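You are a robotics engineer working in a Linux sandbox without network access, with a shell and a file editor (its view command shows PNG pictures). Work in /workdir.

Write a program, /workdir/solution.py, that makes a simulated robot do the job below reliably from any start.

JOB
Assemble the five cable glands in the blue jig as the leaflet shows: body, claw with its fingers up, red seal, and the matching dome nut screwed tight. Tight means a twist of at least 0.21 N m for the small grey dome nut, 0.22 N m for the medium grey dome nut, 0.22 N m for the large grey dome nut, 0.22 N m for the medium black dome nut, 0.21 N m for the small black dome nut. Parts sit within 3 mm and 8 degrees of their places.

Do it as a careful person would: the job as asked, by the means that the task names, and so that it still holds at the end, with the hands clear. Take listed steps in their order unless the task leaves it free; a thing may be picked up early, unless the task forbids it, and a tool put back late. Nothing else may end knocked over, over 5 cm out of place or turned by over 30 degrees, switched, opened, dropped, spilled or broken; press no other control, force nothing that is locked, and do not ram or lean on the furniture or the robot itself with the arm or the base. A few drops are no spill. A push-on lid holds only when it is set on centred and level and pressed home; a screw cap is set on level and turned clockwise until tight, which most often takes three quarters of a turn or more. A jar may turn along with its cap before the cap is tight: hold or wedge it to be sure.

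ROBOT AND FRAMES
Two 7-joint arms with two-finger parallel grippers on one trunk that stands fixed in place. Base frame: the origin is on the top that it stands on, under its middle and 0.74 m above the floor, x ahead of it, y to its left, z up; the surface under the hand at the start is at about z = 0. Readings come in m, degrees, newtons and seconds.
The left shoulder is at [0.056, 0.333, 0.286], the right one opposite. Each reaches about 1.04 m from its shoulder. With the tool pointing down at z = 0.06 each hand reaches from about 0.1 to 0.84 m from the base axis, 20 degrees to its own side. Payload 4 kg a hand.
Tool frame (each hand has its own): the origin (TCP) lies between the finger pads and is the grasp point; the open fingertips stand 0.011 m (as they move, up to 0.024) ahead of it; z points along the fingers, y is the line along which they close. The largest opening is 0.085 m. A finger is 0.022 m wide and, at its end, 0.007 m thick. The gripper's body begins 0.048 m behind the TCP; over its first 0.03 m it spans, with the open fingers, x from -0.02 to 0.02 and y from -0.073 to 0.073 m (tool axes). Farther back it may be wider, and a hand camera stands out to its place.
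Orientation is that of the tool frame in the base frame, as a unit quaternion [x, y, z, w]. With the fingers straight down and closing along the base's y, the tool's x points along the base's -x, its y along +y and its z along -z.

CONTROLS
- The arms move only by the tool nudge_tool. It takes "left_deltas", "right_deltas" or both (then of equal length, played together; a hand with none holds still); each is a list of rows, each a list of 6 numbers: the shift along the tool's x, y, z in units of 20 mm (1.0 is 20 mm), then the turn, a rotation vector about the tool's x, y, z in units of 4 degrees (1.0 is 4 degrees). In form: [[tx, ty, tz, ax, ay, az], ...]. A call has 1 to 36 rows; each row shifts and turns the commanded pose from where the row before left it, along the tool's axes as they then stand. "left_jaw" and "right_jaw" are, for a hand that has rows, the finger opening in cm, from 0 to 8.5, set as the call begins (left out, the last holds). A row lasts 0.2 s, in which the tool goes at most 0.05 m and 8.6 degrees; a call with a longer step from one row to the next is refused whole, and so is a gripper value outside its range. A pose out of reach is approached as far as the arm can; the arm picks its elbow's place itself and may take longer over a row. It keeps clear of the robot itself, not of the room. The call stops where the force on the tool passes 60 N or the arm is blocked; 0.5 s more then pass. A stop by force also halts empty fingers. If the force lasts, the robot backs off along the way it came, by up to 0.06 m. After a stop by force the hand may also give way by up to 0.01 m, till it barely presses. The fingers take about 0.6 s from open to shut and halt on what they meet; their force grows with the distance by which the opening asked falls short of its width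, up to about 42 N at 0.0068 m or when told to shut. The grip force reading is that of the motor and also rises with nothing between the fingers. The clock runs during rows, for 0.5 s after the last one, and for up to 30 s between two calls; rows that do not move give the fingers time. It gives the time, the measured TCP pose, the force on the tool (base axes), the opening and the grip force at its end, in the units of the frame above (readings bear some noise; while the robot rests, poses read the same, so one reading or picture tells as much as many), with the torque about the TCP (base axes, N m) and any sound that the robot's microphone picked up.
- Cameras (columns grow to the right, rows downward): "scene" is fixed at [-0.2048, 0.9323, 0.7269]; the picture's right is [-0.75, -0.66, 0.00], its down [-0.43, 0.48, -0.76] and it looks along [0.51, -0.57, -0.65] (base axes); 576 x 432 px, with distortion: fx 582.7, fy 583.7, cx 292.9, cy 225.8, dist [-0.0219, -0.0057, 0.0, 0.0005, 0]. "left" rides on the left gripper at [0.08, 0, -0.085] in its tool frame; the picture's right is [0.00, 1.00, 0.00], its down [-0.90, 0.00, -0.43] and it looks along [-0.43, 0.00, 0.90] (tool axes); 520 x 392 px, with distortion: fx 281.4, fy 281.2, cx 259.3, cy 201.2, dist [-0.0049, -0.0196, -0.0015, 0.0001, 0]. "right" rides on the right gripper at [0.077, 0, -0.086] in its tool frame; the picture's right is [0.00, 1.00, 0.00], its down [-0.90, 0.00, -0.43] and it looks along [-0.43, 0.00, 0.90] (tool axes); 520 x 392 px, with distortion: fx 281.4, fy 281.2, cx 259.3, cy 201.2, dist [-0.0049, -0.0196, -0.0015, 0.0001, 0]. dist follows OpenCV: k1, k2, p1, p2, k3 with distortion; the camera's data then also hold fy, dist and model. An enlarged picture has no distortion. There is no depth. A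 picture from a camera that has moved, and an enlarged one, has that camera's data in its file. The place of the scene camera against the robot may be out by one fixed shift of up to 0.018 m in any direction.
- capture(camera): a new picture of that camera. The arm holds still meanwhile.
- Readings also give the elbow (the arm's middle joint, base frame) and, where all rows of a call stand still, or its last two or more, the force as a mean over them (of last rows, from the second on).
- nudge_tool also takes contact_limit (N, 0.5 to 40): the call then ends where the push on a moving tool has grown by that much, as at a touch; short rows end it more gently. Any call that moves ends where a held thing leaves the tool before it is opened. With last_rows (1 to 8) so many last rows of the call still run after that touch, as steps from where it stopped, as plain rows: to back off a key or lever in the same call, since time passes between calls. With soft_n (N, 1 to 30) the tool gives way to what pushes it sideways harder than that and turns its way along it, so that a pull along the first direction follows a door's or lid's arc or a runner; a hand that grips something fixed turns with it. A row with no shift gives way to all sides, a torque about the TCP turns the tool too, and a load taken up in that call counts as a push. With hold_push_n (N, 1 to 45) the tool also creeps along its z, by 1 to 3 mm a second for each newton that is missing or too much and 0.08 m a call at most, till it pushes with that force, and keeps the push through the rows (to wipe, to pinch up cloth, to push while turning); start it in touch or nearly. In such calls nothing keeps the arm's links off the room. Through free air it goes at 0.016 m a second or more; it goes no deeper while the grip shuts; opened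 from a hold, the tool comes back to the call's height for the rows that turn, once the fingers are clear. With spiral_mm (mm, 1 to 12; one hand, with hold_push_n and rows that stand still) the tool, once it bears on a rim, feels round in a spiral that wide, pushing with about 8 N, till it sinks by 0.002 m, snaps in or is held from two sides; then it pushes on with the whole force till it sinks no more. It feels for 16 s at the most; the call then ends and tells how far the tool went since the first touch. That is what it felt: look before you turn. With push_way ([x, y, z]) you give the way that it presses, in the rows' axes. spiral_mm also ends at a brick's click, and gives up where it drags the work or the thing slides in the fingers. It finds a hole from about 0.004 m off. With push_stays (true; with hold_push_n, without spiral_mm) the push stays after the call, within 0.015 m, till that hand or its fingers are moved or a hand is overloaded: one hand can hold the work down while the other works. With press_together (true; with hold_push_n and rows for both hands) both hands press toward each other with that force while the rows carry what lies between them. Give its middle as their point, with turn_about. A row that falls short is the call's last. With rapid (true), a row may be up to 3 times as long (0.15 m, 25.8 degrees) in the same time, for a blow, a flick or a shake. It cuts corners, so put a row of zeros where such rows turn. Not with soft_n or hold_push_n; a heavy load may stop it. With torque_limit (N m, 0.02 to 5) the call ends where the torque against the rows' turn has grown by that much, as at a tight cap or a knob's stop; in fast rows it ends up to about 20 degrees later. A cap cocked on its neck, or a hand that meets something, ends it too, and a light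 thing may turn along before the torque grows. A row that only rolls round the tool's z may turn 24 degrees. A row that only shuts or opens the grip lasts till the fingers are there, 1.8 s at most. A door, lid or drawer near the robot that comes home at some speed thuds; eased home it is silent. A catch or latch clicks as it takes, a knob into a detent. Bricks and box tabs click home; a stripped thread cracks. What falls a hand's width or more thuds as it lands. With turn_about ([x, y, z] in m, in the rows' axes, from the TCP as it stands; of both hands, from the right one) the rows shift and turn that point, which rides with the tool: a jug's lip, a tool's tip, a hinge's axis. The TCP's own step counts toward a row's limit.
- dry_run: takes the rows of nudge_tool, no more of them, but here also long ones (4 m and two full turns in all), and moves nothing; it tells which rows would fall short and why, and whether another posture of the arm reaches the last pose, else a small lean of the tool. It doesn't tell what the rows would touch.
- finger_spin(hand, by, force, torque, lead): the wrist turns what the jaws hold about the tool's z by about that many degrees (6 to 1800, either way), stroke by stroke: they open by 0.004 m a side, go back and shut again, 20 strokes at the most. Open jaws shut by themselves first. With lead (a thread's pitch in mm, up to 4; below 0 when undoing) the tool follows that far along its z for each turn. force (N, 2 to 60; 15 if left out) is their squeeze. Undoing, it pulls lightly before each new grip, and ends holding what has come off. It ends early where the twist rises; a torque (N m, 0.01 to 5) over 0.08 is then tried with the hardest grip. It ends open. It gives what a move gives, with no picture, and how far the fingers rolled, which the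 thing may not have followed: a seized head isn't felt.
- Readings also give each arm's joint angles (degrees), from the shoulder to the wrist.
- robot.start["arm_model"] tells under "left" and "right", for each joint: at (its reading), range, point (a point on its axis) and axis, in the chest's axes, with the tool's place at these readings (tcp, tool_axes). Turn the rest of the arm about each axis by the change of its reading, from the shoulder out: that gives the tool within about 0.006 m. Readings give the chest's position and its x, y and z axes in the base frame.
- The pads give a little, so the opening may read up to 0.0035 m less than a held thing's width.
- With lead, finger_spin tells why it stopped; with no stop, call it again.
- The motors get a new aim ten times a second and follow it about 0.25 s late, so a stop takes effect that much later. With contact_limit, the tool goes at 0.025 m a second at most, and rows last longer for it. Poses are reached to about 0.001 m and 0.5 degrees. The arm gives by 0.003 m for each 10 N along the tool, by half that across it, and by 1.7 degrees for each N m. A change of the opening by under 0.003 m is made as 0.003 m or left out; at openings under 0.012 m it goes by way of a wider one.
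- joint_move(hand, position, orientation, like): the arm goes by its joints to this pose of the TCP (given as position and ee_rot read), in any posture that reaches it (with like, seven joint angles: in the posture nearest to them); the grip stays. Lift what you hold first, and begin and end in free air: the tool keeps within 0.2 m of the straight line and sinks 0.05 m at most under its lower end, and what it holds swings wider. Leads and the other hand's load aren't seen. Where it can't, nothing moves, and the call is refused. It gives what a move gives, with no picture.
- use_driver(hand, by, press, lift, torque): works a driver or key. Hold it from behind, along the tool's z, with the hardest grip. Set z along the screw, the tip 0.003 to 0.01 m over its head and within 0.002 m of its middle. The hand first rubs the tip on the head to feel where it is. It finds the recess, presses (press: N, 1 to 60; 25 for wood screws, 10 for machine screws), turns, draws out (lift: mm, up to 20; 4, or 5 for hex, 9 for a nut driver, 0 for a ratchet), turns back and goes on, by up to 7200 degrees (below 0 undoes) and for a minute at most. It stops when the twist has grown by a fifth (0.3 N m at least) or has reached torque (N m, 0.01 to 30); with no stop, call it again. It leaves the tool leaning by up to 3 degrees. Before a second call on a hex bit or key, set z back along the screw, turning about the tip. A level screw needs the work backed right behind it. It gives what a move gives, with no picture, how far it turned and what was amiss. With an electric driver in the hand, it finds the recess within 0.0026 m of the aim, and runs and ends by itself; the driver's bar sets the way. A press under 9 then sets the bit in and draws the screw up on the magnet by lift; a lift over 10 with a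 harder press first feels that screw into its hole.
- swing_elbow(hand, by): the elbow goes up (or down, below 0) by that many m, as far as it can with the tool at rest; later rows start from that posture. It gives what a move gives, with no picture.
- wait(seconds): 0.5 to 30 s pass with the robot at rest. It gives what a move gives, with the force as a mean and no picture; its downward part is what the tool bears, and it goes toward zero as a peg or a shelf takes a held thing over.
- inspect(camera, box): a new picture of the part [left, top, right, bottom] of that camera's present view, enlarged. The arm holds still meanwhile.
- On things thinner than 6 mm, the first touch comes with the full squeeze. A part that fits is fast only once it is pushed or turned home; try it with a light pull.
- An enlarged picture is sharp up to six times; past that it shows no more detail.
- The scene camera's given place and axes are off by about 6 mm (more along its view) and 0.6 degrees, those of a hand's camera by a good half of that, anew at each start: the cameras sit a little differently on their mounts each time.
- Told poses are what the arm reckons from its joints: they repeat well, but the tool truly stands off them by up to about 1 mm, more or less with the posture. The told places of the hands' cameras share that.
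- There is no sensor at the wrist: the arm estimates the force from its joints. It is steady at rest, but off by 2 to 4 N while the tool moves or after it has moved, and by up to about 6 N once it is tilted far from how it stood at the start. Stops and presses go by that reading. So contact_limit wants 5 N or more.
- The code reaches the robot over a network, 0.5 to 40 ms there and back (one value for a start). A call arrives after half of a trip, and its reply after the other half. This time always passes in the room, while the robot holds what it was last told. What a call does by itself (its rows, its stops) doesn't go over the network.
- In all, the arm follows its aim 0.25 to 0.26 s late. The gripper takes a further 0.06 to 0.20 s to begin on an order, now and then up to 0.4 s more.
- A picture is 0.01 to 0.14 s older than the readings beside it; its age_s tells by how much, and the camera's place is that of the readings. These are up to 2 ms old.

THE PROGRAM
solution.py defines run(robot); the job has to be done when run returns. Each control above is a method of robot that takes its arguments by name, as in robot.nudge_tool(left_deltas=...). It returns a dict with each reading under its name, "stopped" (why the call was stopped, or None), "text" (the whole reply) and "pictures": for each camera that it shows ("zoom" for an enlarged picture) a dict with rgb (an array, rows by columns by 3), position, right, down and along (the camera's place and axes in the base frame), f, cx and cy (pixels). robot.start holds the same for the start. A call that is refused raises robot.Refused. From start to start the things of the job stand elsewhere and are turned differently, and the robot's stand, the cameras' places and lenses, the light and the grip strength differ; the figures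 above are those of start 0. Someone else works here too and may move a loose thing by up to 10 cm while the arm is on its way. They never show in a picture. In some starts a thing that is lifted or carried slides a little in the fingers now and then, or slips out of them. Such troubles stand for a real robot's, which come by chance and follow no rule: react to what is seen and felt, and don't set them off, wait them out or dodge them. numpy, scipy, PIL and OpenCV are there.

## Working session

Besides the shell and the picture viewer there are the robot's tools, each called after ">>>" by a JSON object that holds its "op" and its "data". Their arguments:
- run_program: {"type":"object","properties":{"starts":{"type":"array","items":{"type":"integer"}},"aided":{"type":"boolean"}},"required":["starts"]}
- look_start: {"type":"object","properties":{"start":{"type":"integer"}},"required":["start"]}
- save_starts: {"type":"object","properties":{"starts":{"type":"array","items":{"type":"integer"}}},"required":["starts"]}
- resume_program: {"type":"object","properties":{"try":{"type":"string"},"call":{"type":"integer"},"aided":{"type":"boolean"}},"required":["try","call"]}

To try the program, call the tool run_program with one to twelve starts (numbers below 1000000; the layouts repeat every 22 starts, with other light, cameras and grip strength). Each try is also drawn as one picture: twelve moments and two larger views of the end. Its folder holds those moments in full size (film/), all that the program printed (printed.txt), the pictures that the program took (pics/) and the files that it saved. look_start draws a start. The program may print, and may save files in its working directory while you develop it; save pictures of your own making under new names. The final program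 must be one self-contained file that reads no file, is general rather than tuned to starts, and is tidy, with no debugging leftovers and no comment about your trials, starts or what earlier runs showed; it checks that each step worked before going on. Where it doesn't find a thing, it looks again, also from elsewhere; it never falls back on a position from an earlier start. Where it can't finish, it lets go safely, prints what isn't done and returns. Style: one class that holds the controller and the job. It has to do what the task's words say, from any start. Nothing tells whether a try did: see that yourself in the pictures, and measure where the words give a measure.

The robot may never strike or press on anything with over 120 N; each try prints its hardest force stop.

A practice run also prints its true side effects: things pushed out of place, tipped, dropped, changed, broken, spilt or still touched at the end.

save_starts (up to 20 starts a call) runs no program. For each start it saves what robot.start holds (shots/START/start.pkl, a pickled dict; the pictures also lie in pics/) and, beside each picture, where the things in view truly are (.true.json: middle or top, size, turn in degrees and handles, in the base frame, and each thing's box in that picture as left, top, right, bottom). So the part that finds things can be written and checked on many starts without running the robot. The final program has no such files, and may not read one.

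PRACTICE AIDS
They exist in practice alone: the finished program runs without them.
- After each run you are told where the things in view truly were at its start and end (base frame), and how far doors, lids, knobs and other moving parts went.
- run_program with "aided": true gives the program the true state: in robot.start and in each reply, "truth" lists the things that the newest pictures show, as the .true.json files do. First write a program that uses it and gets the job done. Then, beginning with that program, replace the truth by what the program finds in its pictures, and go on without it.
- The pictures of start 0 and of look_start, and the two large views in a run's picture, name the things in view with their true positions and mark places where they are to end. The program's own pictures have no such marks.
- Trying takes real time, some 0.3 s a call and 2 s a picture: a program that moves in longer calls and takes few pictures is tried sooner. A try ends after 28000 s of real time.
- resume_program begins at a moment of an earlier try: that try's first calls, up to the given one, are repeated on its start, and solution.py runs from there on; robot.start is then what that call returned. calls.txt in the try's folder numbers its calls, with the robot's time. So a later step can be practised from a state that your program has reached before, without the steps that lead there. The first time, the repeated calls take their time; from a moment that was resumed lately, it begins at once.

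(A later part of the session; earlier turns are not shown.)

```bash
cd /workdir; sed -n 330,640p src/f_job.py; cat note.py exp.py x2.py
```

```text
        self.dump("grip", view, part, fitted=(centre, rotation, score))
        loose = any(part is stray for stray in self.strays)
        if not -0.0035 < self.state["left_grip_width"] - width < (0.01 if loose else 0.0025) or score < (0.15 if loose else 0.3):
            return False
        part.trace = traced(view, outline_of(part, 0.0005), centre, rotation)
        part.look = turn.T @ (centre - position), turn.T @ rotation
        part.grasp = part.look[0] + turn.T @ (part.centre - centre) * [1, 0, 1], part.look[1]
        part.width, part.slid = max(width, self.state["left_grip_width"]), 0.0
        self.parts, self.held = without(self.parts, part), part
        return True

    def track(self, others=()):
        """Looks how far the held part has slid in the fingers and allows for that. Returns None where it is gone."""
        part = self.held
        position, turn = self.pose()
        part.centre, part.turn = position + turn @ part.look[0], turn @ part.look[1]
        if self.state["left_grip_width"] < self.opening + 0.0008:
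            return None
        view = self.view_of(part, others)
        position, turn = view.tool
        part.centre, part.turn = position + turn @ part.look[0], turn @ part.look[1]
        self.dump("track", view, part, others=[(o.kind, o.size, o.centre, o.turn) for o in others])
        pitch = swing(turn[:, 1], 25, position + turn[:, 2] * (fingertip(part.width) - 0.004) - part.centre)
        across, along = shift(turn[:, 0], 0.006), shift(turn[:, 2], 0.007)
        nearby = np.array([across, along, pitch] + [swing(part.turn[:, 2], 20)] * (part.kind == "body")) * 0.08
        best = fit([view], lambda eye: part.trace, part.centre, part.turn, nearby)
        for sweep in ([along], [along, pitch], [across, along, pitch]):
            if best[2] < 0.7:
                centre, rotation, _ = fit([view], lambda eye: part.trace, part.centre, part.turn, sweep)
                other = fit([view], lambda eye: part.trace, centre, rotation, nearby)
                best = other if other[2] > best[2] + 0.05 else best
        centre, rotation, score = best
        slide = np.linalg.norm(centre - part.centre + skin(part.kind, part.size) @ (rotation - part.turn).T, axis=1).max()
        self.note("  track", "%.2f" % score, "%.1f" % (slide * 1000), *([(centre - part.centre) @ turn * 1000, Rotation.from_matrix(rotation @ part.turn.T).as_rotvec(degrees=True) @ turn, "w %.1f" % ((self.state["left_grip_width"] - part.width) * 1000)] if slide > 0.001 or score < 0.5 else []))
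        if score < 0.4:
            slide = 0.005
        elif slide < 0.0005:
            slide = 0.0
        else:
            look = turn.T @ (centre - position), turn.T @ rotation
            part.grasp, part.look = (part.grasp[0] + look[0] - part.look[0], look[1]), look
        part.centre, part.turn, part.slid = position + turn @ part.grasp[0], turn @ part.grasp[1], part.slid + slide
        return slide

    def carry_height(self):
        tops = [part.centre[2] + HEIGHT[part.kind] for pocket in self.pockets for part in pocket.stack]
        return max([HEIGHT["body"]] + tops) + 0.012

    def carry(self, position, turn):
        """Takes the held part to a pose, low over the other things. Returns why it stopped short, or None."""
        hull = self.hull()
        lowest = (self.aim[0] + hull[:, :3] @ self.aim[1].T)[:, 2].min()
        start = self.aim[0] + max(self.carry_height() - lowest, 0) * UP
        for extra, pace in product((0, 0.04, 0.1, 0.2), (1, 0.3, 3)):
            lifted = start + extra * UP, self.aim[1]
            way = arc(lifted, (position + extra * UP, turn), pace) or [lifted]
            gaps = self.clearance(*stacked(way), hull)
            if np.isfinite(joints_for(*stacked(way))[1]).all() and gaps.min() > min(0.008, gaps[0] - 0.001, gaps[-1] - 0.001):
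                self.note("  carry", extra, pace, len(way), "gap %.3f" % gaps.min())
                return self.follow(between(self.aim, lifted, 0.02) + way + between(way[-1], (position, turn)))
        self.note("  carry by joints")
        return self.move(start + 0.06 * UP, step=0.02) or self.fly(position + 0.06 * UP, turn) or self.move(position)

    def release(self):
        part, self.held = self.held, None
        self.grip(part.width + 0.01)
        self.rise()

    def mislay(self, part):
        """Notes that a part is somewhere near its last place, in an unknown attitude."""
        self.note("  MISLAID", part.kind, part.size, part.centre, self.state["stopped"])
        self.held, self.parts, self.strays = None, without(self.parts, part), without(self.strays, part) + [part]

    def set_down(self):
        """Puts the held part on a free spot of the table."""
        part = self.held
        for _ in range(5):
            position, turn = self.plan_rest(part) or (self.aim[0] * [1, 1, 0], self.aim[1])
            trouble = self.carry(position + self.carry_height() * UP, turn)
            slide = self.track()
            if slide is None:
                return self.mislay(part)
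            if not trouble and slide < 0.002:
                break
        left = self.lower(position * [1, 1, 0] + (position[2] - 0.0005) * UP, self.carry_height())
        slide = self.track()
        self.release()
        if slide is None or slide > 0.003 or left > 0.004 or tilt_of(part.turn) > 5 or any(part is stray for stray in self.strays):
            return self.mislay(part)
        part.centre, part.turn = part.centre * [1, 1, 0], yawed(np.degrees(np.arctan2(part.turn[1, 0], part.turn[0, 0])))
        self.parts.append(part)

    def aside(self, position, turn, support):
        """A place near a tool pose from which the camera looks as straight down on the support as it can."""
        offset = (position + turn @ self.mount.eye - support.centre) * [1, 1, 0]
        places = position - offset * np.linspace(0.8, 0, 7)[:, None]
        far_edge = support.centre * [1, 1, 0] + 0.03 * UP + (girth(support) + 0.008) * unit(offset)
        cut_off = project(self.mount, (far_edge - places) @ turn)[:, 1] < 5
        cost = self.strain([(place, turn) for place in places], self.held.width, rises=(0,))
        return places[int(np.argmin(np.minimum(cost, 99) - np.arange(7)[::-1] / 2 + 20 * cut_off))]

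    def insert(self, pocket):
        """Puts the held part in its place in the pocket and lets go, or else sets it down."""
        part = self.held
        support = {"body": pocket, "seal": pocket.stack and pocket.stack[-1]}.get(part.kind) or pocket.stack[0]
        for _ in range(4):
            strain, rotation = self.plan_seat(part, part.grasp, pocket)
            if not np.isfinite(strain) or part.slid > 0.0025:
                break
            position, turn = tool_pose(part.grasp, support.centre * [1, 1, 0] + self.carry_height() * UP, rotation)
            trouble = self.carry(self.aside(position, turn, support), turn)
            slide = self.track()
            if slide is None:
                return self.mislay(part)
            if trouble or slide > 0.001:
                continue
            self.note("  aside", "%.0f" % np.degrees(np.arccos(unit(self.aim[0] + turn @ self.mount.eye - support.centre - 0.03 * UP)[2])))
            if self.refine(support, self.view_of(support, [pocket, part] + pocket.stack), 0.002) < 0.45 and not pocket.in_doubt:
                pocket.in_doubt = True
                break
            foot = support.centre * [1, 1, 0] + (SEAT[part.kind] + DROP[part.kind]) * UP
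            position, turn = tool_pose(part.grasp, foot, rotation)
            self.move(position + (self.carry_height() - foot[2]) * UP, turn)
            self.lower(position, MOUTH[part.kind] - foot[2] + (0.015 if part.kind in HEXAGONAL else 0.005))
            slide = self.track([pocket] + pocket.stack)
            if slide is None or part.centre[2] < MOUTH[part.kind] - 0.001 and (tilt_of(part.turn) < 8 or part.kind == "nut"):
                self.release()
                part.centre, part.turn = foot - DROP[part.kind] * UP, rotation
                pocket.in_doubt = not self.seated(part, pocket)
                return pocket.stack.append(part)
            pocket.in_doubt = True
        return self.set_down()

    def seated(self, part, pocket):
        """Whether a slanting picture shows a part level in its place."""
        view = self.view_of(part, [pocket] + pocket.stack)
        self.dump("seated", view, part)
        centre, _, level = fit([view], outline_of(part), part.centre, part.turn, level_freedoms(part, 0.003))
        _, turn, leaning = fit([view], outline_of(part), part.centre, part.turn,
                               level_freedoms(part, 0.004)[:2] + [swing((1, 0, 0), 10), swing((0, 1, 0), 10)])
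        self.note("  seated", part.kind, part.size, "%.2f" % level, (centre - part.centre) @ self.aim[1][:, :2] * 1000, "tilt %.1f" % tilt_of(turn), "%.2f" % leaning)
        return level > 0.45 and np.linalg.norm(centre - part.centre) < 0.0023 and (tilt_of(turn) < 6 or leaning < level + 0.02)

    # ---- screwing

    def plan_stroke(self, pocket, nut):
        """Lean, starting yaw and sweep of the best clockwise stroke on the nut's flats, or None."""
        flat = np.degrees(np.arctan2(nut.turn[1, 0], nut.turn[0, 0])) + 90
        yaws = flat - np.arange(0, 360, 10)
        options = []
        for lean in (0, 12, -12, 18, -18, 24, -24):
            poses = [tool_pose(grasp_of(nut, yaw, lean), nut.centre * [1, 1, 0] + (SEAT["nut"] - 0.006) * UP, nut.turn)
                     for yaw in yaws]
            cost = self.strain(poses, grip_width(nut) * 1.155 + 0.008, pocket.stack, rises=(0,))
            for first, sweep in product(range(0, 36, 6), (60, 120, 180)):
                worst = np.roll(cost, -first)[:sweep // 10 + 1].max()
                options.append((worst + 300 / sweep + (lean / 15) ** 2, lean, yaws[first], sweep))
        best = min(options)
        self.note("  stroke", best)
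        return best[1:] if np.isfinite(best[0]) else None

    def tighten(self, pocket):
        """Screws the nut down, stroke by stroke, until two strokes in a row end at the twist. Returns whether so."""
        nut = pocket.stack[-1]
        plan = self.plan_stroke(pocket, nut)
        if not plan:
            return False
        lean, first, sweep = plan
        clear = grip_width(nut) * 1.155 + 0.008
        grasp, turned, stops = grasp_of(nut, 0, lean), 0.0, 0
        grasp = grasp[0], facing(0, lean).T

        def pose_at(yaw):
            foot = nut.centre * [1, 1, 0] + (SEAT["nut"] - PITCH * min(turned, TRAVEL) / 360) * UP
            return tool_pose(grasp, foot, yawed(yaw))

        def swept(start, end, step):
            count = int(abs(end - start) / (step if lean == 0 else min(step, 8)) + 0.999)
            return [pose_at(yaw) for yaw in np.linspace(start, end, count + 1)]

        position, turn = pose_at(first)
        self.grip(clear)
        self.fly(position + HOVER * UP, turn)
        self.lower(position, 0.025)
        start = first
        while stops < 2 and turned < 2 * TRAVEL:
            self.grip(grip_width(nut) - SQUEEZE["nut"])
            width = self.state["left_grip_width"] - grip_width(nut)
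            options = {"hold_push_n": 5} if turned < 180 else {}
            step = 4 if stops else 8 if turned + sweep > TRAVEL - 180 or turned < 180 else 16
            stopped = self.follow(swept(start, first - sweep, step)[1:], torque_limit=TWIST, **options)
            end = first - sweep / 2 + wrap(yaw_of(self.pose()[1]) - first + sweep / 2)
            turned += start - end
            stops = stops + 1 if stopped else 0
            self.note("  turn", round(turned), "w %.1f" % (width * 1000), "z %.1f" % ((self.pose()[0] - pose_at(end)[0])[2] * 1000), (self.pose()[0] - pose_at(end)[0])[:2] * 1000, self.state["left_contact_force"], self.state["left_ft_torque"][2], stopped and stopped[:40])
            if options:
                self.aim = self.pose()
            self.grip(clear)
            start = end + 60 * ((first + 3 - end) // 60)
            if stops < 2:
                self.follow(swept(end, start, 22))
                self.aim = (self.aim[0] + self.pose()[0]) / 2, self.aim[1]
        self.rise()
        nut.centre[2], nut.turn = SEAT["nut"] - PITCH * TRAVEL / 360, yawed(end - 90)
        return self.seated(nut, pocket) and stops == 2

    # ---- the whole job

    def takes(self, pocket, part):
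        """Whether a part is what the pocket needs next."""
        return (pocket.size, KINDS[len(pocket.stack):][:1]) == (part.size, (part.kind,)) and (
            part.kind not in HEXAGONAL or part.black == pocket.black)

    def make_room(self, part):
        """Moves the nearest other loose part away from one that the fingers can't get at."""
        others = sorted(without(self.parts, part), key=lambda other: np.linalg.norm(other.centre - part.centre))
        for other in others[:2]:
            plan = np.linalg.norm(other.centre - part.centre) < 0.09 and self.plan_grasp(other)
            if plan:
                self.clutter.append((middle_of(part)[:2], 0.02, 0.0))
                return self.pick(other, plan) and self.set_down()
        return None

    def recover(self, part):
        """One step toward having a mislaid part in its place or upright on the table."""
        looks = sorted(self.looks, key=lambda look: np.linalg.norm(look.point - part.centre))
        if self.pin_down(part, [(part.centre, part.turn)]) or any(self.examine(part, look) for look in looks):
            self.parts = [other for other in self.parts if np.linalg.norm(middle_of(other) - middle_of(part)) > 0.008]
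            seats = [(pocket.centre + SEAT[part.kind] * UP, pocket.stack) for pocket in self.pockets if self.takes(pocket, part)]
            for foot, group in seats + [(part.centre * [1, 1, 0], self.parts)]:
                if tilt_of(part.turn) < 6 and np.linalg.norm(part.centre - foot) < 0.0025:
                    part.centre[2], part.turn = foot[2], yawed(np.degrees(np.arctan2(part.turn[1, 0], part.turn[0, 0])))
                    group.append(part)
                    self.note("RECOVERED", part.kind, part.size, part.centre)
                    break
            else:
                plan = self.plan_rescue(part)
                if not plan:
                    self.make_room(part)
                elif self.pick(part, plan):
                    self.set_down()
                return
        self.strays = without(self.strays, part)

    def advance(self, pocket):
        """One try at the next step for a pocket."""
        if pocket.in_doubt and pocket.stack:
            part = pocket.stack[-1]
            if self.face(middle_of(part), 0.16, slant=30) and not self.seated(part, pocket):
                self.mislay(pocket.stack.pop())
            pocket.in_doubt = False
        elif len(pocket.stack) == len(KINDS):
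            pocket.tight = self.tighten(pocket)
            self.note("TIGHT", pocket.size, pocket.black, pocket.tight)
        else:
            kind = KINDS[len(pocket.stack)]
            wanted = SimpleNamespace(kind=kind, size=pocket.size, black=pocket.black and kind in HEXAGONAL,
                                     centre=pocket.centre, turn=np.eye(3))
            part = self.locate(wanted)
            plan = part and self.plan_grasp(part, pocket)
            if not part:
                pocket.tries += TRIES // 3
                self.mislay(wanted)
            elif not plan:
                self.make_room(part)
            elif self.pick(part, plan):
                self.insert(pocket) if plan.direct else self.set_down()
            self.note("STEP", kind, pocket.size, pocket.black, len(pocket.stack) > KINDS.index(kind))

    def assemble(self):
        self.park_right_arm()
        self.find_jig()
        self.calibrate()
        self.survey()
        self.work()
        self.rise(0.08)

    def work(self):
        rescues = 0
        while True:
            unfinished = [pocket for pocket in self.pockets if not pocket.tight and pocket.tries < TRIES]
            if self.strays and rescues < 8:
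                rescues += 1
                self.recover(self.strays[-1])
            elif unfinished:
                rescues, self.strays = 0, []
                pocket = min(unfinished, key=lambda pocket: (not pocket.in_doubt, len(pocket.stack) % len(KINDS), -pocket.size))
                pocket.tries += 1
                self.advance(pocket)
            else:
                break


    def note(self, *items):
        with open("log.txt", "a") as f:
            print("%.0f" % self.state["t"], *[np.round(i, 4 if i.size and np.abs(i).max() < 0.9 and i.size > 3 else 2 if i.size and np.abs(i).max() > 0.9 else 3).tolist() if isinstance(i, (np.ndarray, np.floating)) else i for i in items], file=f)

    def dump(self, tag, view, part, **more):
        import pickle
        if view is None or not hasattr(view, "picture"):
            return
        keep = lambda t: SimpleNamespace(kind=t.kind, size=t.size, black=t.black, centre=t.centre.copy(), turn=t.turn.copy())
        picture = dict(view.picture)
        picture["rgb"] = cv2.imencode(".png", np.asarray(picture["rgb"], np.uint8))[1]
        with open("views.pkl", "ab") as f:
            pickle.dump(dict(tag=tag, t=self.state["t"], part=dict(vars(part)), picture=picture, error=self.camera_error, state={k: v for k, v in self.state.items() if k.startswith("left")},
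                             things=[keep(t) for t in self.things()], jig=self.jig, mount=self.mount, truth=getattr(self, "truth", None), boards=self.boards, clutter=self.clutter, **more), f)


def run(robot):
    GlandAssembler(robot).assemble()


class Spy:
    def __init__(self, robot):
        self.robot, self.truth = robot, None

    def __getattr__(self, name):
        return getattr(self.robot, name)

    def inspect(self, **k):
        r = self.robot.inspect(**k)
        self.truth = r.get("truth")
        return r


class Dropper(GlandAssembler):
    truth = property(lambda self: self.robot.truth)

    def tighten(self, pocket):
        return True

    def insert(self, pocket):
        part, key = self.held, (id(pocket), self.held.kind)
        if key in self.dropped or self.rng.random() > 0.6:
            self.dropped.add(key)
            return super().insert(pocket)
        self.dropped.add(key)
        for _ in range(60):
            spot = part.centre + (pocket.centre - part.centre) * self.rng.uniform(0.2, 1.05)
            turn = facing(yaw_of(self.aim[1]) + self.rng.uniform(-30, 30), self.rng.choice([-1, 1]) * self.rng.uniform(15, 50))
            position = spot * [1, 1, 0] + (self.carry_height() + 0.012) * UP - turn @ part.grasp[0]
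            if np.isfinite(self.strain([(position, turn)], part.width + 0.02)[0]):
                self.carry(position, turn)
                self.track()
                self.grip(part.width + 0.012)
                self.note("DROP", part.kind, part.size, part.black, spot[:2])
                return self.mislay(part)
        return super().insert(pocket)

    def recover(self, part):
        super().recover(part)
        if not any(part is stray for stray in self.strays) and not any(part is thing for thing in self.things()):
            self.note("GAVE UP", part.kind, part.size)
            for pocket in self.pockets:
                if self.takes(pocket, part):
                    pocket.tries = TRIES
                    break


def run(robot):
    job = Dropper(Spy(robot))
    job.dropped, job.rng = set(), np.random.default_rng(int(1e4 * sum(robot.start["left_position"])))
    job.assemble()
```

```bash
cd /workdir; cat src/b_vis.py
```

```text
# ---------------------------------------------------------------- geometry

def unit(v):
    return v / np.maximum(np.linalg.norm(v, axis=-1, keepdims=True), 1e-12)


def spin(vector):
    """Rotation matrix of a rotation vector in radians."""
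    return cv2.Rodrigues(np.asarray(vector, float))[0]


def yawed(degrees):
    return spin(UP * np.radians(degrees))


def wrap(angle, period=360.0):
    return (angle + period / 2) % period - period / 2


def hex_radius(x, y):
    x, y = np.abs(x), np.abs(y)
    return np.maximum(x, 0.5 * x + 0.8660254 * y)


def shape(kind, size):
    """A thing in its own frame: solids (inner, outer, bottom, top) and edges (radius, height), round and hexagonal."""
    flat, neck, bore, ring = ACROSS_FLATS[size] / 2, NECK[size], BORE[size], RING[size]
    wall, hole = ring - 0.0027, HOLE[size]
    form = SimpleNamespace(tubes=[], hexagons=[], circles=[], underside=[], loops=[], dome=None)
    if kind == "pocket":
        form.hexagons = [(flat + 0.0016, flat + 0.0046, 0.004, RIM)]
        form.loops = [(flat + 0.0046, RIM), (flat + 0.0016, RIM), (flat + 0.0005, RIM - 0.0015)]
    elif kind == "body":
        form.tubes = [(wall, neck, 0, 0.020), (bore, neck, 0.016, 0.030)]
        form.hexagons = [(neck, flat, 0.0093, 0.0163)]
        form.circles = [(neck - 0.0008, 0.030), (neck, 0.0293), (bore, 0.030), (neck, 0.0163)]
        form.underside = [(neck, 0), (wall, 0), (neck, 0.0093)]
        form.loops = [(flat, 0.0163), (flat, 0.0093)]
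    elif kind == "claw":
        form.tubes = [(wall, ring, 0, 0.018)]
        form.circles = [(ring - 0.0003, 0.018), (wall, 0.018), (ring, COLLAR), (ring, 0), (wall, 0)]
    elif kind == "seal":
        form.tubes = [(0, wall - 0.001, 0, 0.012), (0, ring, 0.012, 0.016)]
        form.circles = [(ring - 0.0002, 0.0155), (RECESS[size], 0.016), (wall - 0.001, 0)]
        form.underside = [(ring - 0.0002, 0.0123)]
    else:
        form.tubes = [(neck, flat - 0.0005, 0.013, 0.020), (hole, flat - 0.003, 0.0225, 0.025)]
        form.hexagons = [(neck, flat, 0, 0.013)]
        form.circles = [(hole + 0.0002, 0.025), (hole, 0.022)]
        form.underside = [(neck + 0.0003, 0)]
        form.loops = [(flat, 0.0132), (flat, 0)]
        form.dome = (flat - 0.0003 - DOME, 0.025 - DOME)
    return form


def inside(form, points, slack=3e-4):
    x, y, z = points[..., 0], points[..., 1], points[..., 2]
    r = np.hypot(x, y)
    hit = np.zeros(r.shape, bool)
    for solids, extent in ((form.tubes, r), (form.hexagons, hex_radius(x, y))):
        for inner, outer, low, high in solids:
            hit |= (extent > inner + slack) & (extent < outer - slack) & (z > low + slack) & (z < high - slack)
    if form.dome:
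        radius, height = form.dome
        hit |= np.hypot(r - radius, z - height) < DOME - slack
    return hit


def line(start, end, step):
    count = max(2, int(np.linalg.norm(end - start) / step))
    points = start + (end - start) * ((np.arange(count) + 0.5) / count)[:, None]
    return points, np.tile(unit(end - start), (count, 1))


def circle(radius, z, step):
    a = np.linspace(0, 2 * np.pi, max(12, int(2 * np.pi * radius / step)), endpoint=False)
    return (np.c_[radius * np.cos(a), radius * np.sin(a), np.full(len(a), z)],
            np.c_[-np.sin(a), np.cos(a), np.zeros(len(a))])


def hex_corners(flat, z):
    a = np.radians(np.arange(30, 391, 60))
    return np.c_[np.cos(a), np.sin(a), 0 * a] * flat / 0.8660254 + z * UP


def joined(curves):
    return tuple(np.vstack(column) for column in zip(*curves))


def edges_of(form, eye, step):
    """All edges and silhouettes of a form seen from eye, hidden ones too, each as points and tangents."""
    curves = [circle(radius, z, step) for radius, z in form.circles + form.underside * bool(unit(eye)[2] < 0.4)]
    for flat, z in form.loops:
        corners = hex_corners(flat, z)
        curves.append(joined(line(corners[i], corners[i + 1], step) for i in range(6)))
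    if form.dome:
        rim, along = circle(*form.dome, step * form.dome[0] / (form.dome[0] + DOME))
        outward, sight = unit(rim * [1, 1, 0]), unit(eye - rim)
        rise = np.arctan2(-(sight * outward).sum(1), sight[:, 2])[:, None]
        far = (rise[:, 0] > -0.15) & (rise[:, 0] < 1.6)
        curves.append(((rim + DOME * (np.cos(rise) * outward + np.sin(rise) * UP))[far], along[far]))
    distance, bearing = np.hypot(*eye[:2]), np.arctan2(eye[1], eye[0])
    if distance > max(0.05, 0.3 * abs(eye[2])):
        for _, flat, low, high in form.hexagons:
            curves.append(joined(line(a, b, step) for a, b in zip(hex_corners(flat, low)[:6], hex_corners(flat, high))))
        for _, radius, low, high in form.tubes[:1 if form.dome else None]:
            sides = [radius * np.array([np.cos(a), np.sin(a), 0])
                     for a in bearing + np.arccos(radius / distance) * np.array([1, -1])]
            curves.append(joined(line(side + low * UP, side + high * UP, step) for side in sides))
    return curves


def covered(form, points, eye):
    rays = points[:, None] + unit(eye - points)[:, None] * np.arange(0.0008, 0.05, 0.0014)[:, None]
    return inside(form, rays).any(1)


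def period_of(kind, size):
    """The turn about its axis, in degrees, after which a part looks the same; 0 for a round one."""
    return 60 if kind in HEXAGONAL else 360 / CLAW_FINGERS[size] if kind == "claw" else 0


def slitted(points, tangents, size, step):
    """A claw's edges with the gaps between its fingers cut in."""
    period, half = np.radians(period_of("claw", size)), SLIT / 2 / RING[size]
    solid = (abs(wrap(np.arctan2(points[:, 1], points[:, 0]), period)) > 1.5 * half) | (points[:, 2] < HEIGHT["claw"] - 0.0002)
    sides = [RING[size] * np.array([np.cos(a), np.sin(a), 0]) for gap in np.arange(CLAW_FINGERS[size]) * period for a in (gap - half, gap + half)]
    return joined([(points[solid], tangents[solid])] + [line(side + COLLAR * UP, side + HEIGHT["claw"] * UP, 2 * step) for side in sides])


def contour(kind, size, eye, step=0.001, slits=False):
    """Points and tangents of the edges of a thing that show from eye, evenly spread in the picture, in its own frame."""
    form = shape(kind, size)
    points, tangents = joined(edges_of(form, eye, step))
    if slits and kind == "claw":
        points, tangents = slitted(points, tangents, size, step)
    length = np.linalg.norm(np.cross(tangents, unit(eye - points)), axis=1) * ~covered(form, points, eye)
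    kept = np.diff(np.floor(np.cumsum(length) + 0.5), prepend=0) > 0
    return points[kept], tangents[kept]


@lru_cache(maxsize=None)
def skin(kind, size):
    """Points on the outside of a part, in its own frame."""
    form = shape(kind, size)
    rings = [circle(outer, z, outer / 3.9)[0] for _, outer, low, high in form.tubes for z in np.linspace(low, high, 5)]
    rings += [hex_corners(outer, z) for _, outer, low, high in form.hexagons for z in np.linspace(low, high, 5)]
    return np.vstack(rings)


def middle_of(part):
    return part.centre + HEIGHT[part.kind] / 2 * part.turn[:, 2]


def tilt_of(turn):
    return np.degrees(np.arccos(np.clip(turn[2, 2], -1, 1)))


# ---------------------------------------------------------------- pictures

def edge_field(rgb, valid=None):
    """Edge direction as a doubled angle, scaled to at most 1 for a plain edge; also the edge strength."""
    smooth = cv2.GaussianBlur(np.sqrt(rgb + 6), (0, 0), 0.8)
    dx, dy = cv2.Sobel(smooth, -1, 1, 0) / 8, cv2.Sobel(smooth, -1, 0, 1) / 8
    xx, yy, xy = (dx * dx).mean(2), (dy * dy).mean(2), (dx * dy).mean(2)
    floor = 5 * np.quantile((xx + yy)[valid], 0.4) + 0.07 ** 2
    return (np.dstack([xx - yy, 2 * xy]) / (xx + yy + floor)[..., None]).astype(np.float32), np.dstack([xx, yy, xy])


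def make_camera(picture, error):
    """The camera of a picture, corrected by error: a shift and a turn in the camera's own axes."""
    axes = unit(np.array([picture["right"], picture["down"], picture["along"]], float))
    return SimpleNamespace(
        eye=np.array(picture["position"], float) + axes.T @ error[:3], axes=spin(error[3:]) @ axes,
        focus=np.array([picture["f"], picture.get("fy", picture["f"])]),
        centre=np.array([picture["cx"], picture["cy"]]), bend=picture.get("dist", [0, 0])[:2])


def make_view(picture, error=np.zeros(6)):
    view = make_camera(picture, error)
    view.picture, view.rgb = picture, np.asarray(picture["rgb"], np.float32)
    view.edges, view.tensor = edge_field(view.rgb)
    view.hidden = lambda points: np.zeros(len(points), bool)
    return view


def project(view, points):
    local = (points - view.eye) @ view.axes.T
    flat = local[..., :2] / np.maximum(local[..., 2:], 1e-3)
    r2 = np.minimum((flat ** 2).sum(-1, keepdims=True), 2.0)
    return flat * (1 + view.bend[0] * r2 + view.bend[1] * r2 ** 2) * view.focus + view.centre


def in_picture(view, pixels, border=2):
    return ((pixels >= border) & (pixels <= np.array(view.rgb.shape[1::-1]) - 1 - border)).all(-1)


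def on_plane(view, pixels, z):
    rays = np.c_[(np.atleast_2d(pixels) - view.centre) / view.focus, np.ones(len(np.atleast_2d(pixels)))] @ view.axes
    return view.eye + rays * (z - view.eye[2]) / np.minimum(rays[:, 2:], -0.2)


def sample(image, pixels):
    pixels = pixels.astype(np.float32)
    grid = pixels.reshape(-1, pixels.shape[-2], 2)
    return cv2.remap(image, grid, None, cv2.INTER_LINEAR).reshape(pixels.shape[:-1] + image.shape[2:])


def edge_normals(view, points, tangents):
    pixels = project(view, points)
    along = unit(project(view, points + 1e-4 * tangents) - pixels)
    return pixels, np.stack([along[..., 1], -along[..., 0]], -1)


def edge_response(view, pixels, normals):
    """How plainly an edge with the given normals shows at the pixels, from -1 to 1."""
    field = sample(view.edges, pixels)
    nx, ny = normals[..., 0], normals[..., 1]
    return field[..., 0] * (nx * nx - ny * ny) + field[..., 1] * 2 * nx * ny


def nearest_edges(view, pixels, normals, reach):
    """Offset along the normals to the strongest edge within reach pixels, and how plain that edge is."""
    steps = np.linspace(-reach, reach, 13)
    tensor = sample(view.tensor, pixels[:, None] + normals[:, None] * steps[:, None])
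    nx, ny = normals[:, :1], normals[:, 1:]
    strength = np.sqrt(np.maximum(tensor[..., 0] * nx * nx + tensor[..., 1] * ny * ny + 2 * tensor[..., 2] * nx * ny, 0))
    peak = strength.argmax(1)
    rows, k = np.arange(len(peak)), np.clip(peak, 1, 11)
    before, at, after = strength[rows, k - 1], strength[rows, k], strength[rows, k + 1]
    offset = steps[k] + (steps[1] - steps[0]) * np.clip((after - before) / (4 * at - 2 * before - 2 * after + 1e-9), -1, 1)
    plain = edge_response(view, pixels + normals * offset[:, None], normals)
    return offset, np.maximum(plain, 0) * (k == peak)


def shift(direction, reach):
    return np.r_[np.asarray(direction, float) * reach, 0, 0, 0]


def swing(axis, degrees, about=(0, 0, 0)):
    turn = np.asarray(axis, float) * np.radians(degrees)
    return np.r_[np.cross(about, turn), turn]


def level_freedoms(thing, reach, degrees=6):
    return [shift((1, 0, 0), reach), shift((0, 1, 0), reach)] + [swing(thing.turn[:, 2], degrees)] * (thing.kind in HEXAGONAL)


def outline_of(thing, step=0.001, slits=False):
    return partial(contour, thing.kind, thing.size, step=step, slits=slits)


def shown_edges(view, outline, centre, turn):
    """The edges of a model that a view shows: points (from the centre) and tangents, their pixels and normals."""
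    points, tangents = (array @ turn.T for array in outline(turn.T @ (view.eye - centre)))
    pixels, normals = edge_normals(view, centre + points, tangents)
    shown = in_picture(view, pixels) & ~view.hidden(centre + points)
    return points[shown], tangents[shown], pixels[shown], normals[shown]


def summed_response(view, pixels, normals, offsets, spacing):
    """The edge response summed over the pixels, for each row of offsets along their normals."""
    reach = int(np.abs(offsets).max()) + 2
    along = normals[:, None] * np.arange(-reach, reach + 1)[:, None]
    profile = cv2.GaussianBlur(edge_response(view, pixels[:, None] + along, normals[:, None]),
                               (int(spacing) * 2 + 3, 1), 0.35 * spacing + 0.3)
    return profile[np.arange(len(pixels)), np.rint(offsets).astype(int) + reach].sum(1)


def fit(views, outline, centre, turn, freedoms):
    """Moves a model within the freedoms (shifts and swings about its centre) until its edges lie on the pictures'.

    outline(eye) gives the model's edges in its own frame. Up to four freedoms are searched from end to end,
    more are only followed downhill. Returns the centre, the rotation and the mean edge response.
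    """
    freedoms = np.array(freedoms)
    count = {1: 41, 2: 21, 3: 13, 4: 9}.get(len(freedoms), 0)
    trials = np.array(list(product(np.linspace(-1, 1, count), repeat=len(freedoms))), np.float32)
    scale, polishes = 1.0, 3 if count else 6
    while True:
        seen = []
        for view in views:
            points, _, pixels, normals = shown_edges(view, outline, centre, turn)
            if len(points) < 20:
                return centre, turn, 0.0
            moved = centre + points + 1e-2 * (freedoms[:, None, :3] + np.cross(freedoms[:, None, 3:], points))
            seen.append((view, pixels, normals, ((project(view, moved) - pixels) * normals).sum(-1) * 1e2))
        if not polishes:
            return centre, turn, float(np.mean([edge_response(*edges[:3]).mean() for edges in seen]))
        slopes = np.hstack([edges[3] for edges in seen])
        spacing = np.sqrt((slopes ** 2).mean(1)).max() * scale * 2 / (count - 1)
        if spacing > 0.5:
            response = sum(summed_response(*edges, trials @ (slope * scale).astype(np.float32), spacing) for *edges, slope in seen)
            step = scale * trials[response.argmax()]
            scale *= 2.6 / (count - 1)
        else:
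            offset, weight = np.hstack([nearest_edges(*edges[:3], max(3.0, polishes)) for edges in seen])
            weighted = slopes * weight / (1 + (offset / max(polishes - 2, 1)) ** 2)
            step = np.linalg.solve(weighted @ slopes.T + 10 * np.eye(len(slopes)), weighted @ offset)
            polishes -= 1
        move = step @ freedoms
        centre, turn = centre + move[:3], spin(move[3:]) @ turn


def traced(view, outline, centre, turn):
    """A model's edges, in its own frame, moved onto the plain edges that a picture shows near them."""
    points, tangents, pixels, normals = shown_edges(view, outline, centre, turn)
    offset, plain = nearest_edges(view, pixels, normals, 5.0)
    depth = (centre + points - view.eye) @ view.axes[2]
    points = points + (normals * (offset * depth)[:, None] / view.focus) @ view.axes[:2]
    return points[plain > 0.5] @ turn, tangents[plain > 0.5] @ turn


def finger_gaps(view, size, centre, turn, rings):
    """How plainly a claw's row of gaps shows along rings (radius, height) on it."""
    total, count = 0.0, 0
    for radius, height in rings:
        points = circle(radius, height, radius / 25)[0]
        pixels = project(view, centre + points @ turn.T)
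        shown = ~covered(shape("claw", size), points, turn.T @ (view.eye - centre)) & in_picture(view, pixels)
        shown &= ~view.hidden(centre + points @ turn.T)
        shade = np.log(sample(view.rgb, pixels).mean(1) + 8)[shown]
        wave = np.exp(1j * CLAW_FINGERS[size] * np.arctan2(points[shown, 1], points[shown, 0]))
        total, count = total + 2 * abs((shade - shade.sum() / max(len(shade), 1)) @ wave), count + len(shade)
    return total / max(count, 40)
```

```bash
cd /workdir; cat src/c_find.py; cat dumps.py; cat e35.py; cat e34.py; cat e32.py
```

```text
# ---------------------------------------------------------------- finding parts

def grid(low, high, z, pitch):
    """Points on a level plane; rows run along x, columns along y."""
    x, y = np.meshgrid(np.arange(low[0], high[0], pitch), np.arange(low[1], high[1], pitch), indexing="ij")
    return np.dstack([x, y, np.full(x.shape, z)])


def flatten(view, points):
    """The picture's colours at the points of a grid, and where it shows them."""
    pixels = project(view, points)
    pitch = np.linalg.norm(points[0, 0] - points[0, 1])
    shrink = pitch * view.focus[0] / np.linalg.norm(view.eye - points.mean((0, 1)))
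    rgb = cv2.GaussianBlur(view.rgb, (0, 0), 0.4 * shrink) if shrink > 1.3 else view.rgb
    local = (points - view.eye) @ view.axes.T
    return sample(rgb, pixels), in_picture(view, pixels) & (local[..., 1] < CLEAR_OF_FINGERS * local[..., 2])


def footprint(view, z):
    height, width = view.rgb.shape[:2]
    corners = on_plane(view, np.array([[0, 0], [width, 0], [0, height], [width, height]], float), z)[:, :2]
    return corners.min(0), corners.max(0)


@lru_cache(maxsize=None)
def stock_contour(kind, size, bearing, slant, slits=False):
    a, b = np.radians(bearing), np.radians(slant)
    return contour(kind, size, 0.3 * np.array([np.cos(a) * np.sin(b), np.sin(a) * np.sin(b), np.cos(b)]), 0.002, slits)


def quick_contour(kind, size, centre, turn, eye):
    """Contour in the base frame for a part at centre with rotation turn, from a stock of viewing angles."""
    local = turn.T @ (eye - centre)
    bearing = np.degrees(np.arctan2(local[1], local[0]))
    slant = 5 * round(np.degrees(np.arctan2(np.hypot(*local[:2]), local[2])) / 5)
    rest = wrap(bearing, 60) if kind in HEXAGONAL else 0
    points, tangents = stock_contour(kind, size, 10 * round(rest / 10), slant)
    turn = turn @ yawed(bearing - rest)
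    return centre + points @ turn.T, tangents @ turn.T


def top_circles(kind, size):
    return {"body": (NECK[size], BORE[size]), "claw": (RING[size], RING[size] - 0.003),
            "seal": (RING[size],), "nut": (HOLE[size],)}[kind]


def circle_candidates(view):
    """Yields kind, size and foot point wherever the top circles of an upright part seem to show."""
    z, pitch = 0.02, 0.0007
    points = grid(*footprint(view, z), z, pitch)
    rgb, valid = flatten(view, points)
    field = edge_field(rgb, valid)[0] * cv2.erode(valid.astype(np.uint8), np.ones((5, 5)))[..., None]
    row, column = np.mgrid[-36:37, -36:37]
    distance, angle = np.hypot(row, column) * pitch, np.arctan2(row, column)
    for kind, size in product(KINDS, range(3)):
        scale = (view.eye[2] - z) / (view.eye[2] - HEIGHT[kind])
        weight = sum(np.exp(-((distance - r * scale) / 0.0005) ** 2) for r in top_circles(kind, size))
        weight /= weight.sum()
        score = sum(cv2.filter2D(field[..., i], -1, (weight * wave(2 * angle)).astype(np.float32),
                                 borderType=cv2.BORDER_CONSTANT) for i, wave in enumerate((np.cos, np.sin)))
        peaks = np.argwhere((score > 0.42) & (score == cv2.dilate(score, np.ones((9, 9)))))
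        for i, j in sorted(peaks, key=lambda at: -score[tuple(at)])[:12]:
            top = view.eye + (points[i, j] - view.eye) / scale
            yield kind, size, top * [1, 1, 0]


def top_colour(view, kind, size, centre, turn):
    flat = ACROSS_FLATS[size] / 2
    radius = {"body": (NECK[size] + BORE[size]) / 2, "claw": RING[size] - 0.0015,
              "seal": RING[size] - 0.003, "nut": (HOLE[size] + flat - DOME) / 2}[kind]
    rim = centre + circle(radius, HEIGHT[kind], 0.001)[0] @ turn.T
    return np.quantile(sample(view.rgb, project(view, rim)), 0.65, axis=0)


def hue_of(rgb, table):
    """Red and blue share of colours, taken against the grey of the table."""
    r, g, b = np.moveaxis((rgb + 4) / (table + 4), -1, 0)
    return np.log(r / g), np.log(b / r)


def table_colour(view, centre):
    around = np.vstack([circle(r, 0, 0.004)[0] for r in (0.04, 0.05, 0.06, 0.07)]) + centre * [1, 1, 0]
    pixels = project(view, around)
    colours = sample(view.rgb, pixels)[in_picture(view, pixels)]
    plain = colours.max(1) < 1.45 * colours.min(1) + 4
    return np.median(colours[plain] if plain.sum() > 20 else view.rgb.reshape(-1, 3), axis=0)


def find_parts(view):
    """Upright parts on the table that the picture shows in full."""
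    shifts = np.array([(x, y, 0) for x in (-7e-4, 0, 7e-4) for y in (-7e-4, 0, 7e-4)])[:, None]
    found = []
    for kind, size, centre in circle_candidates(view):
        table = table_colour(view, centre)
        colour = top_colour(view, kind, size, centre, np.eye(3))
        red, blue = hue_of(colour, table)
        shade = np.log((colour.mean() + 1) / (table.mean() + 1))
        if (red > 0.5) != (kind == "seal") or blue > 0.6 or kind == "claw" and shade < 0:
            continue
        best = (-1,)
        for yaw in range(0, 60 if kind in HEXAGONAL else 1, 5):
            points, tangents = quick_contour(kind, size, centre, yawed(yaw), view.eye)
            pixels, normals = edge_normals(view, points + shifts, tangents)
            scores = edge_response(view, pixels, normals).mean(1)
            best = max(best, (scores.max(), yaw, int(scores.argmax()), len(points), in_picture(view, pixels).all()))
        score, yaw, nudge, count, whole = best
        centre = centre + shifts[nudge, 0]
        gaps = kind == "claw" and finger_gaps(view, size, centre, np.eye(3), [(RING[size] - 0.0015, HEIGHT[kind])]) > 0.1
        if score > 0.4 and gaps == (kind == "claw"):
            found.append(SimpleNamespace(
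                kind=kind, size=size, black=bool(kind in HEXAGONAL and shade < -0.1), centre=centre,
                turn=yawed(yaw), score=score, whole=whole,
                evidence=score + 0.1 * gaps + 0.04 * np.log(count) - 0.5 * np.linalg.norm(view.eye - centre)))
    kept = []
    for part in sorted(found, key=lambda p: -p.evidence):
        if not any(overlap(part, other) for other in kept):
            kept.append(part)
    return [part for part in kept if part.whole]


def changes(rgb, before):
    """Where a picture differs from an earlier one of the same view, widened by a few pixels."""
    now, then = (np.sqrt(cv2.GaussianBlur(image, (0, 0), 1) + 6) for image in (rgb, before))
    beyond = np.maximum(now - cv2.dilate(then, np.ones((5, 5))), cv2.erode(then, np.ones((5, 5))) - now)
    return cv2.dilate((beyond.max(2) > 0.6).astype(np.uint8), np.ones((11, 11)))


def attitudes(kind, size):
    """Yields rotations of a part in all attitudes, each with its edges (from its middle) as seen from above."""
    for slant in range(0, 181, 15):
        count = max(1, round(20 * np.sin(np.radians(slant))))
        for bearing in np.unique(np.linspace(0, period_of(kind, size), 3 if count > 1 else 6, endpoint=False)):
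            points, tangents = stock_contour(kind, size, bearing, slant, slits=True)
            for heading in np.arange(count) * 360 / count:
                turn = yawed(heading) @ spin([0, -np.radians(slant), 0]) @ yawed(-bearing)
                yield turn, (points - HEIGHT[kind] / 2 * UP) @ turn.T, tangents @ turn.T


def likely_poses(view, part, point, cells, pitch):
    """Foot points and rotations, best first, at which a part may lie with its middle about as high as a point near it.

    The picture is laid out so that a part keeps its shape all over it, and matched with the part in every attitude.
    """
    height = view.eye[2] - point[2]
    offset = (point - view.eye)[:2]
    middle = unit(offset) * height * np.arcsinh(np.linalg.norm(offset) / height)
    chart = grid(middle - cells * pitch / 2, middle + (cells - 0.5) * pitch / 2, 0, pitch)
    points = view.eye - height * UP + unit(chart) * height * np.sinh(np.linalg.norm(chart, axis=-1, keepdims=True) / height)
    rgb, valid = flatten(view, points)
    field = edge_field(rgb, valid)[0] * (valid * sample(view.unexplained, project(view, points)))[..., None]
    field = cv2.GaussianBlur(field.astype(np.float32), (0, 0), 0.0008 / pitch)
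    spectrum, matches = fft2(field[..., 0] + 1j * field[..., 1]), []
    for turn, edges, tangents in attitudes(part.kind, part.size):
        places = np.rint(edges[:, :2] / (1 - edges[:, 2:] / height) / pitch).astype(int) % cells
        kernel = np.zeros((cells, cells), np.complex64)
        np.add.at(kernel, tuple(places.T), (unit(tangents[:, :2]) @ [1, -1j]) ** 2 / len(edges))
        score = ifft2(spectrum * fft2(kernel).conj()).real
        spot = points[np.unravel_index(score.argmax(), score.shape)]
        turn = spin(np.cross(UP, unit(view.eye - spot))) @ turn
        matches.append((score.max(), spot - HEIGHT[part.kind] / 2 * turn[:, 2], turn))
    return [match[1:] for match in sorted(matches, key=lambda match: -match[0])]


def distinct(poses, part, count):
    """The first poses of a part that differ from one another in place or attitude."""
    kept = []
    for pose in poses:
        if len(kept) < count and not any(np.linalg.norm(pose[0] - other[0]) < HEIGHT[part.kind]
                                         and pose[1][:, 2] @ other[1][:, 2] > 0.93 for other in kept):
            kept.append(pose)
    return kept


def fit_freely(views, part, centre, turn, eye):
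    """Fits a part in all its freedoms, from a pose that is about right as seen from eye."""
    outline, half = outline_of(part, 0.0015, slits=True), HEIGHT[part.kind] / 2
    ray = unit(eye - centre - half * turn[:, 2])
    across = unit(np.cross(ray, [1, 0, 0]))
    sides = across, np.cross(ray, across)
    if len(views) > 1:
        centre, turn, _ = fit(views, outline, centre, turn, [shift(ray, 0.03)])
    centre, turn, _ = fit(views, outline, centre, turn, [shift(side, 0.002) for side in sides] + [swing(ray, 12, half * turn[:, 2])])
    roll = [swing(turn[:, 2], min(20, period_of(part.kind, part.size) / 2))] * (part.kind != "seal")
    centre, turn, _ = fit(views, outline, centre, turn, [swing(axis, 12, half * turn[:, 2]) for axis in turn.T[:2]] + roll)
    return fit(views, outline, centre, turn, [shift(axis, 0.001) for axis in np.eye(3)]
               + [swing(axis, 4, half * turn[:, 2]) for axis in turn.T[:2 + len(roll)]])


def flipped(part, centre, turn):
    return centre + HEIGHT[part.kind] * turn[:, 2], turn * [1, -1, -1]


def girth(part):
    return RING[part.size] if part.kind in ("claw", "seal") else ACROSS_FLATS[part.size] / 2


def overlap(part, other):
    return np.linalg.norm((part.centre - other.centre)[:2]) < 0.8 * (girth(part) + girth(other))


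def without(things, *gone):
    return [thing for thing in things if not any(thing is other for other in gone)]


def blobs(mask):
    count, labels = cv2.connectedComponents(mask)
    return [labels == label for label in range(1, count)]


def find_furniture(views, jig, parts):
    """Big bright things round the jig: leaflet boards as boxes in the jig's frame, and the rest as columns."""
    local = grid((-0.3, -0.6), (0.36, 0.45), 0, 0.003)
    points, seen, bright = jig.centre + local @ jig.turn.T, 0, 0
    for view in views:
        rgb, valid = flatten(view, points)
        near = valid & (abs(local[..., 0]) < 0.17) & (abs(local[..., 1]) < 0.3)
        if near.sum() > 1000:
            seen, bright = seen + valid, bright + (valid & (rgb.mean(2) > 1.55 * np.median(rgb[near].mean(1))))
    share = bright / np.maximum(seen, 1)
    for part in parts:
        share *= np.linalg.norm(points - part.centre, axis=-1) > girth(part) + 0.008
    mask = cv2.morphologyEx((share > 0.6).astype(np.uint8), cv2.MORPH_CLOSE, np.ones((5, 5)))
    fronts = mask * np.roll((share < 0.15) & (seen > 0), 4, 0) * (local[..., 0] > 0.1)
    fronts = cv2.morphologyEx(fronts.astype(np.uint8), cv2.MORPH_CLOSE, np.ones((1, 15)))
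    boards, clutter = [], []
    for blob in blobs(cv2.morphologyEx(fronts, cv2.MORPH_OPEN, np.ones((1, 41)))):
        low, high = local[blob].min(0), local[blob].max(0)
        boards.append((low - [0.003, 0.006, 1], np.array([low[0] + BOARD_DEPTH, high[1] + 0.006, BOARD_HEIGHT])))
    for blob in blobs(mask):
        middle, radius = cv2.minEnclosingCircle(points[blob][:, :2].astype(np.float32))
        if 0.05 < radius < 0.1 and blob.sum() * 0.003 ** 2 > 1.3 * radius ** 2:
            clutter.append((np.array(middle), radius, 0.03))
    return boards, clutter


def find_plate(view):
    """Middle of the pocket row and rotation of the jig (x away from its labels), or None."""
    pitch = 0.002
    low, high = footprint(view, 0.008)
    points = grid(np.maximum(low, view.eye[:2] - 0.5), np.minimum(high, view.eye[:2] + 0.5), 0.008, pitch)
    rgb, valid = flatten(view, points)
    table = np.median(rgb[valid], axis=0)
    blue = cv2.morphologyEx(((hue_of(rgb, table)[1] > 0.55) & valid).astype(np.uint8), cv2.MORPH_CLOSE, np.ones((3, 3)))
    count, labels = cv2.connectedComponents(blue)
    for label in np.argsort(-np.bincount(labels.ravel())[1:])[:4] + 1:
        spots = points[labels == label][:, :2]
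        if len(spots) * pitch ** 2 < 0.018:
            break
        corners = cv2.boxPoints(cv2.minAreaRect(spots.astype(np.float32)))
        across, along = sorted((corners[1] - corners[0], corners[2] - corners[1]), key=np.linalg.norm)
        if 0.07 < np.linalg.norm(across) < 0.11 and 0.35 < np.linalg.norm(along) < 0.45:
            centre, turn = np.r_[corners.mean(0), 0], spin(UP * np.arctan2(across[1], across[0]))
            local = (points - centre) @ turn
            strip = (abs(local[..., 1]) < 0.18) & (abs(abs(local[..., 0]) - 0.033) < 0.005)
            if rgb[strip & (local[..., 0] > 0)][:, 0].mean() > rgb[strip & (local[..., 0] < 0)][:, 0].mean():
                turn = turn @ yawed(180)
            return SimpleNamespace(centre=centre + 0.004 * turn[:, 0], turn=turn)
    return None
from dev import *
import pickle
NS=SimpleNamespace
def load(run,tags=None):
    out=[]
    if not os.path.exists(f'/workdir/runs/{run}/views.pkl'): return out
    with open(f'/workdir/runs/{run}/views.pkl','rb') as f:
        while True:
            try: d=pickle.load(f)
            except EOFError: break
            d=NS(**d); d.run=run
            if tags is None or d.tag in tags: out.append(d)
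    return out
def pic(d):
    p=dict(d.picture); p['rgb']=cv2.imdecode(p['rgb'],1); return p
def ctl(d):
    g=GlandAssembler.__new__(GlandAssembler); g.state=dict(d.state,t=d.t); g.jig=d.jig; g.boards=d.boards; g.clutter=d.clutter; g.camera_error=d.error
    g.note=lambda *a:None; g.dump=lambda *a,**k:None; g.held=None
    g.pockets=[t for t in d.things if t.kind=='pocket']; 
    for k in g.pockets: k.stack=[]
    g.parts=[]
    for t in d.things:
        if t.kind=='pocket': continue
        k=[k for k in g.pockets if np.linalg.norm((k.centre-t.centre)[:2])<0.006 and t.centre[2]>0.003]
        (k[0].stack if k else g.parts).append(t)
    P,R=g.pose(); c=make_camera(d.picture,d.error); g.mount=getattr(d,'mount',None) or NS(eye=R.T@(c.eye-P),axes=c.axes@R)
    g.picture=lambda *a,**k: g.viewed(pic(d))
    return g
def tile(ims,cols,f='/tmp/m.png',s=1):
    ims=[cv2.resize(np.asarray(i,'u1'),None,fx=s,fy=s,interpolation=cv2.INTER_AREA) for i in ims]
    while len(ims)%cols: ims.append(ims[0]*0)
    Image.fromarray(np.vstack([np.hstack(ims[i:i+cols]) for i in range(0,len(ims),cols)])).save(f)
def label(im,text):
    im=np.ascontiguousarray(im); cv2.putText(im,text,(3,18),0,0.6,(0,0,0),4); cv2.putText(im,text,(3,18),0,0.6,(255,255,0),1); return im
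from dumps import *
import collections
for run in sys.argv[1:]:
    A=collections.defaultdict(list)
    for d in load(run):
        g=ctl(d); P,R=g.pose(); c=make_camera(d.picture,d.error); R2=c.axes.T@g.mount.axes; P2=c.eye-R2@g.mount.eye
        tag=d.tag+('S' if d.tag=='track' and d.others else '')
        A[tag].append(np.r_[(P2-P)@R*1000,Rotation.from_matrix(R.T@R2).as_rotvec(degrees=True),(P2-P)*1000])
    print(run)
    for k,a in A.items(): print('  ',k,len(a),np.mean(a,0).round(2),np.std(a,0).round(2)[:3])
from dumps import *
for run in sys.argv[1:]:
    print(run)
    for d in load(run,('track',)):
        if not d.others: continue
        g=ctl(d); part=NS(**d.part); O=[NS(kind=k,size=z,centre=c.copy(),turn=t) for k,z,c,t in d.others]
        g.held=part; g.opening=0; s=g.track(O)
        sup={'body':O[0],'seal':O[-1]}.get(part.kind) or O[1]
        v=g.picture(); P,R=v.tool
        look=NS(kind=part.kind,size=part.size,centre=P+R@part.look[0],turn=R@part.look[1])
        v=g.screened(v,without(O,sup)+[look])
        c,r,sc=fit([v],outline_of(sup),sup.centre,sup.turn,level_freedoms(sup,0.002)[:2])
        H=np.c_[unit(R[:,0]*[1,1,0]),R[:,1]]
        left=part.centre[2]-SEAT[part.kind]-DROP[part.kind]
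        if left>0.002 or '-v' in os.environ.get('V',''):
            print(' %4.0f %s%d left %4.1f lean %3.0f tilt %.1f score %.2f n %d'%(d.t,part.kind,part.size,left*1000,upright_lean(part.grasp),tilt_of(part.turn),sc,len(shown_edges(v,outline_of(sup),c,r)[0])),'model off',((part.centre-sup.centre)@H*1000).round(1),'seen off',((look.centre-c)@H*1000).round(1),'sup shift',((c-sup.centre)@H*1000).round(1), 'look-grasp',((look.centre-part.centre)@H*1000).round(1))
import glob,collections,re
C=collections.defaultdict(list)
for f in sorted(glob.glob('/workdir/runs/02[246]_*/log.txt')):
    L=open(f).read().splitlines(); first=True; kind=None
    for i,l in enumerate(L):
        w=l.split()
        if w[1]=='look': kind=(w[2],w[3]); first=True
        if w[1]=='aside':
            lo=[x for x in L[i+1:i+3] if x.split()[1]=='lower']
            if lo: C[kind,first].append(float(lo[0].split()[3])); first=False
for k in sorted(C): a=C[k]; print(k,len(a),sum(x>1.8 for x in a),[x for x in a if x>1.8][:14])
```

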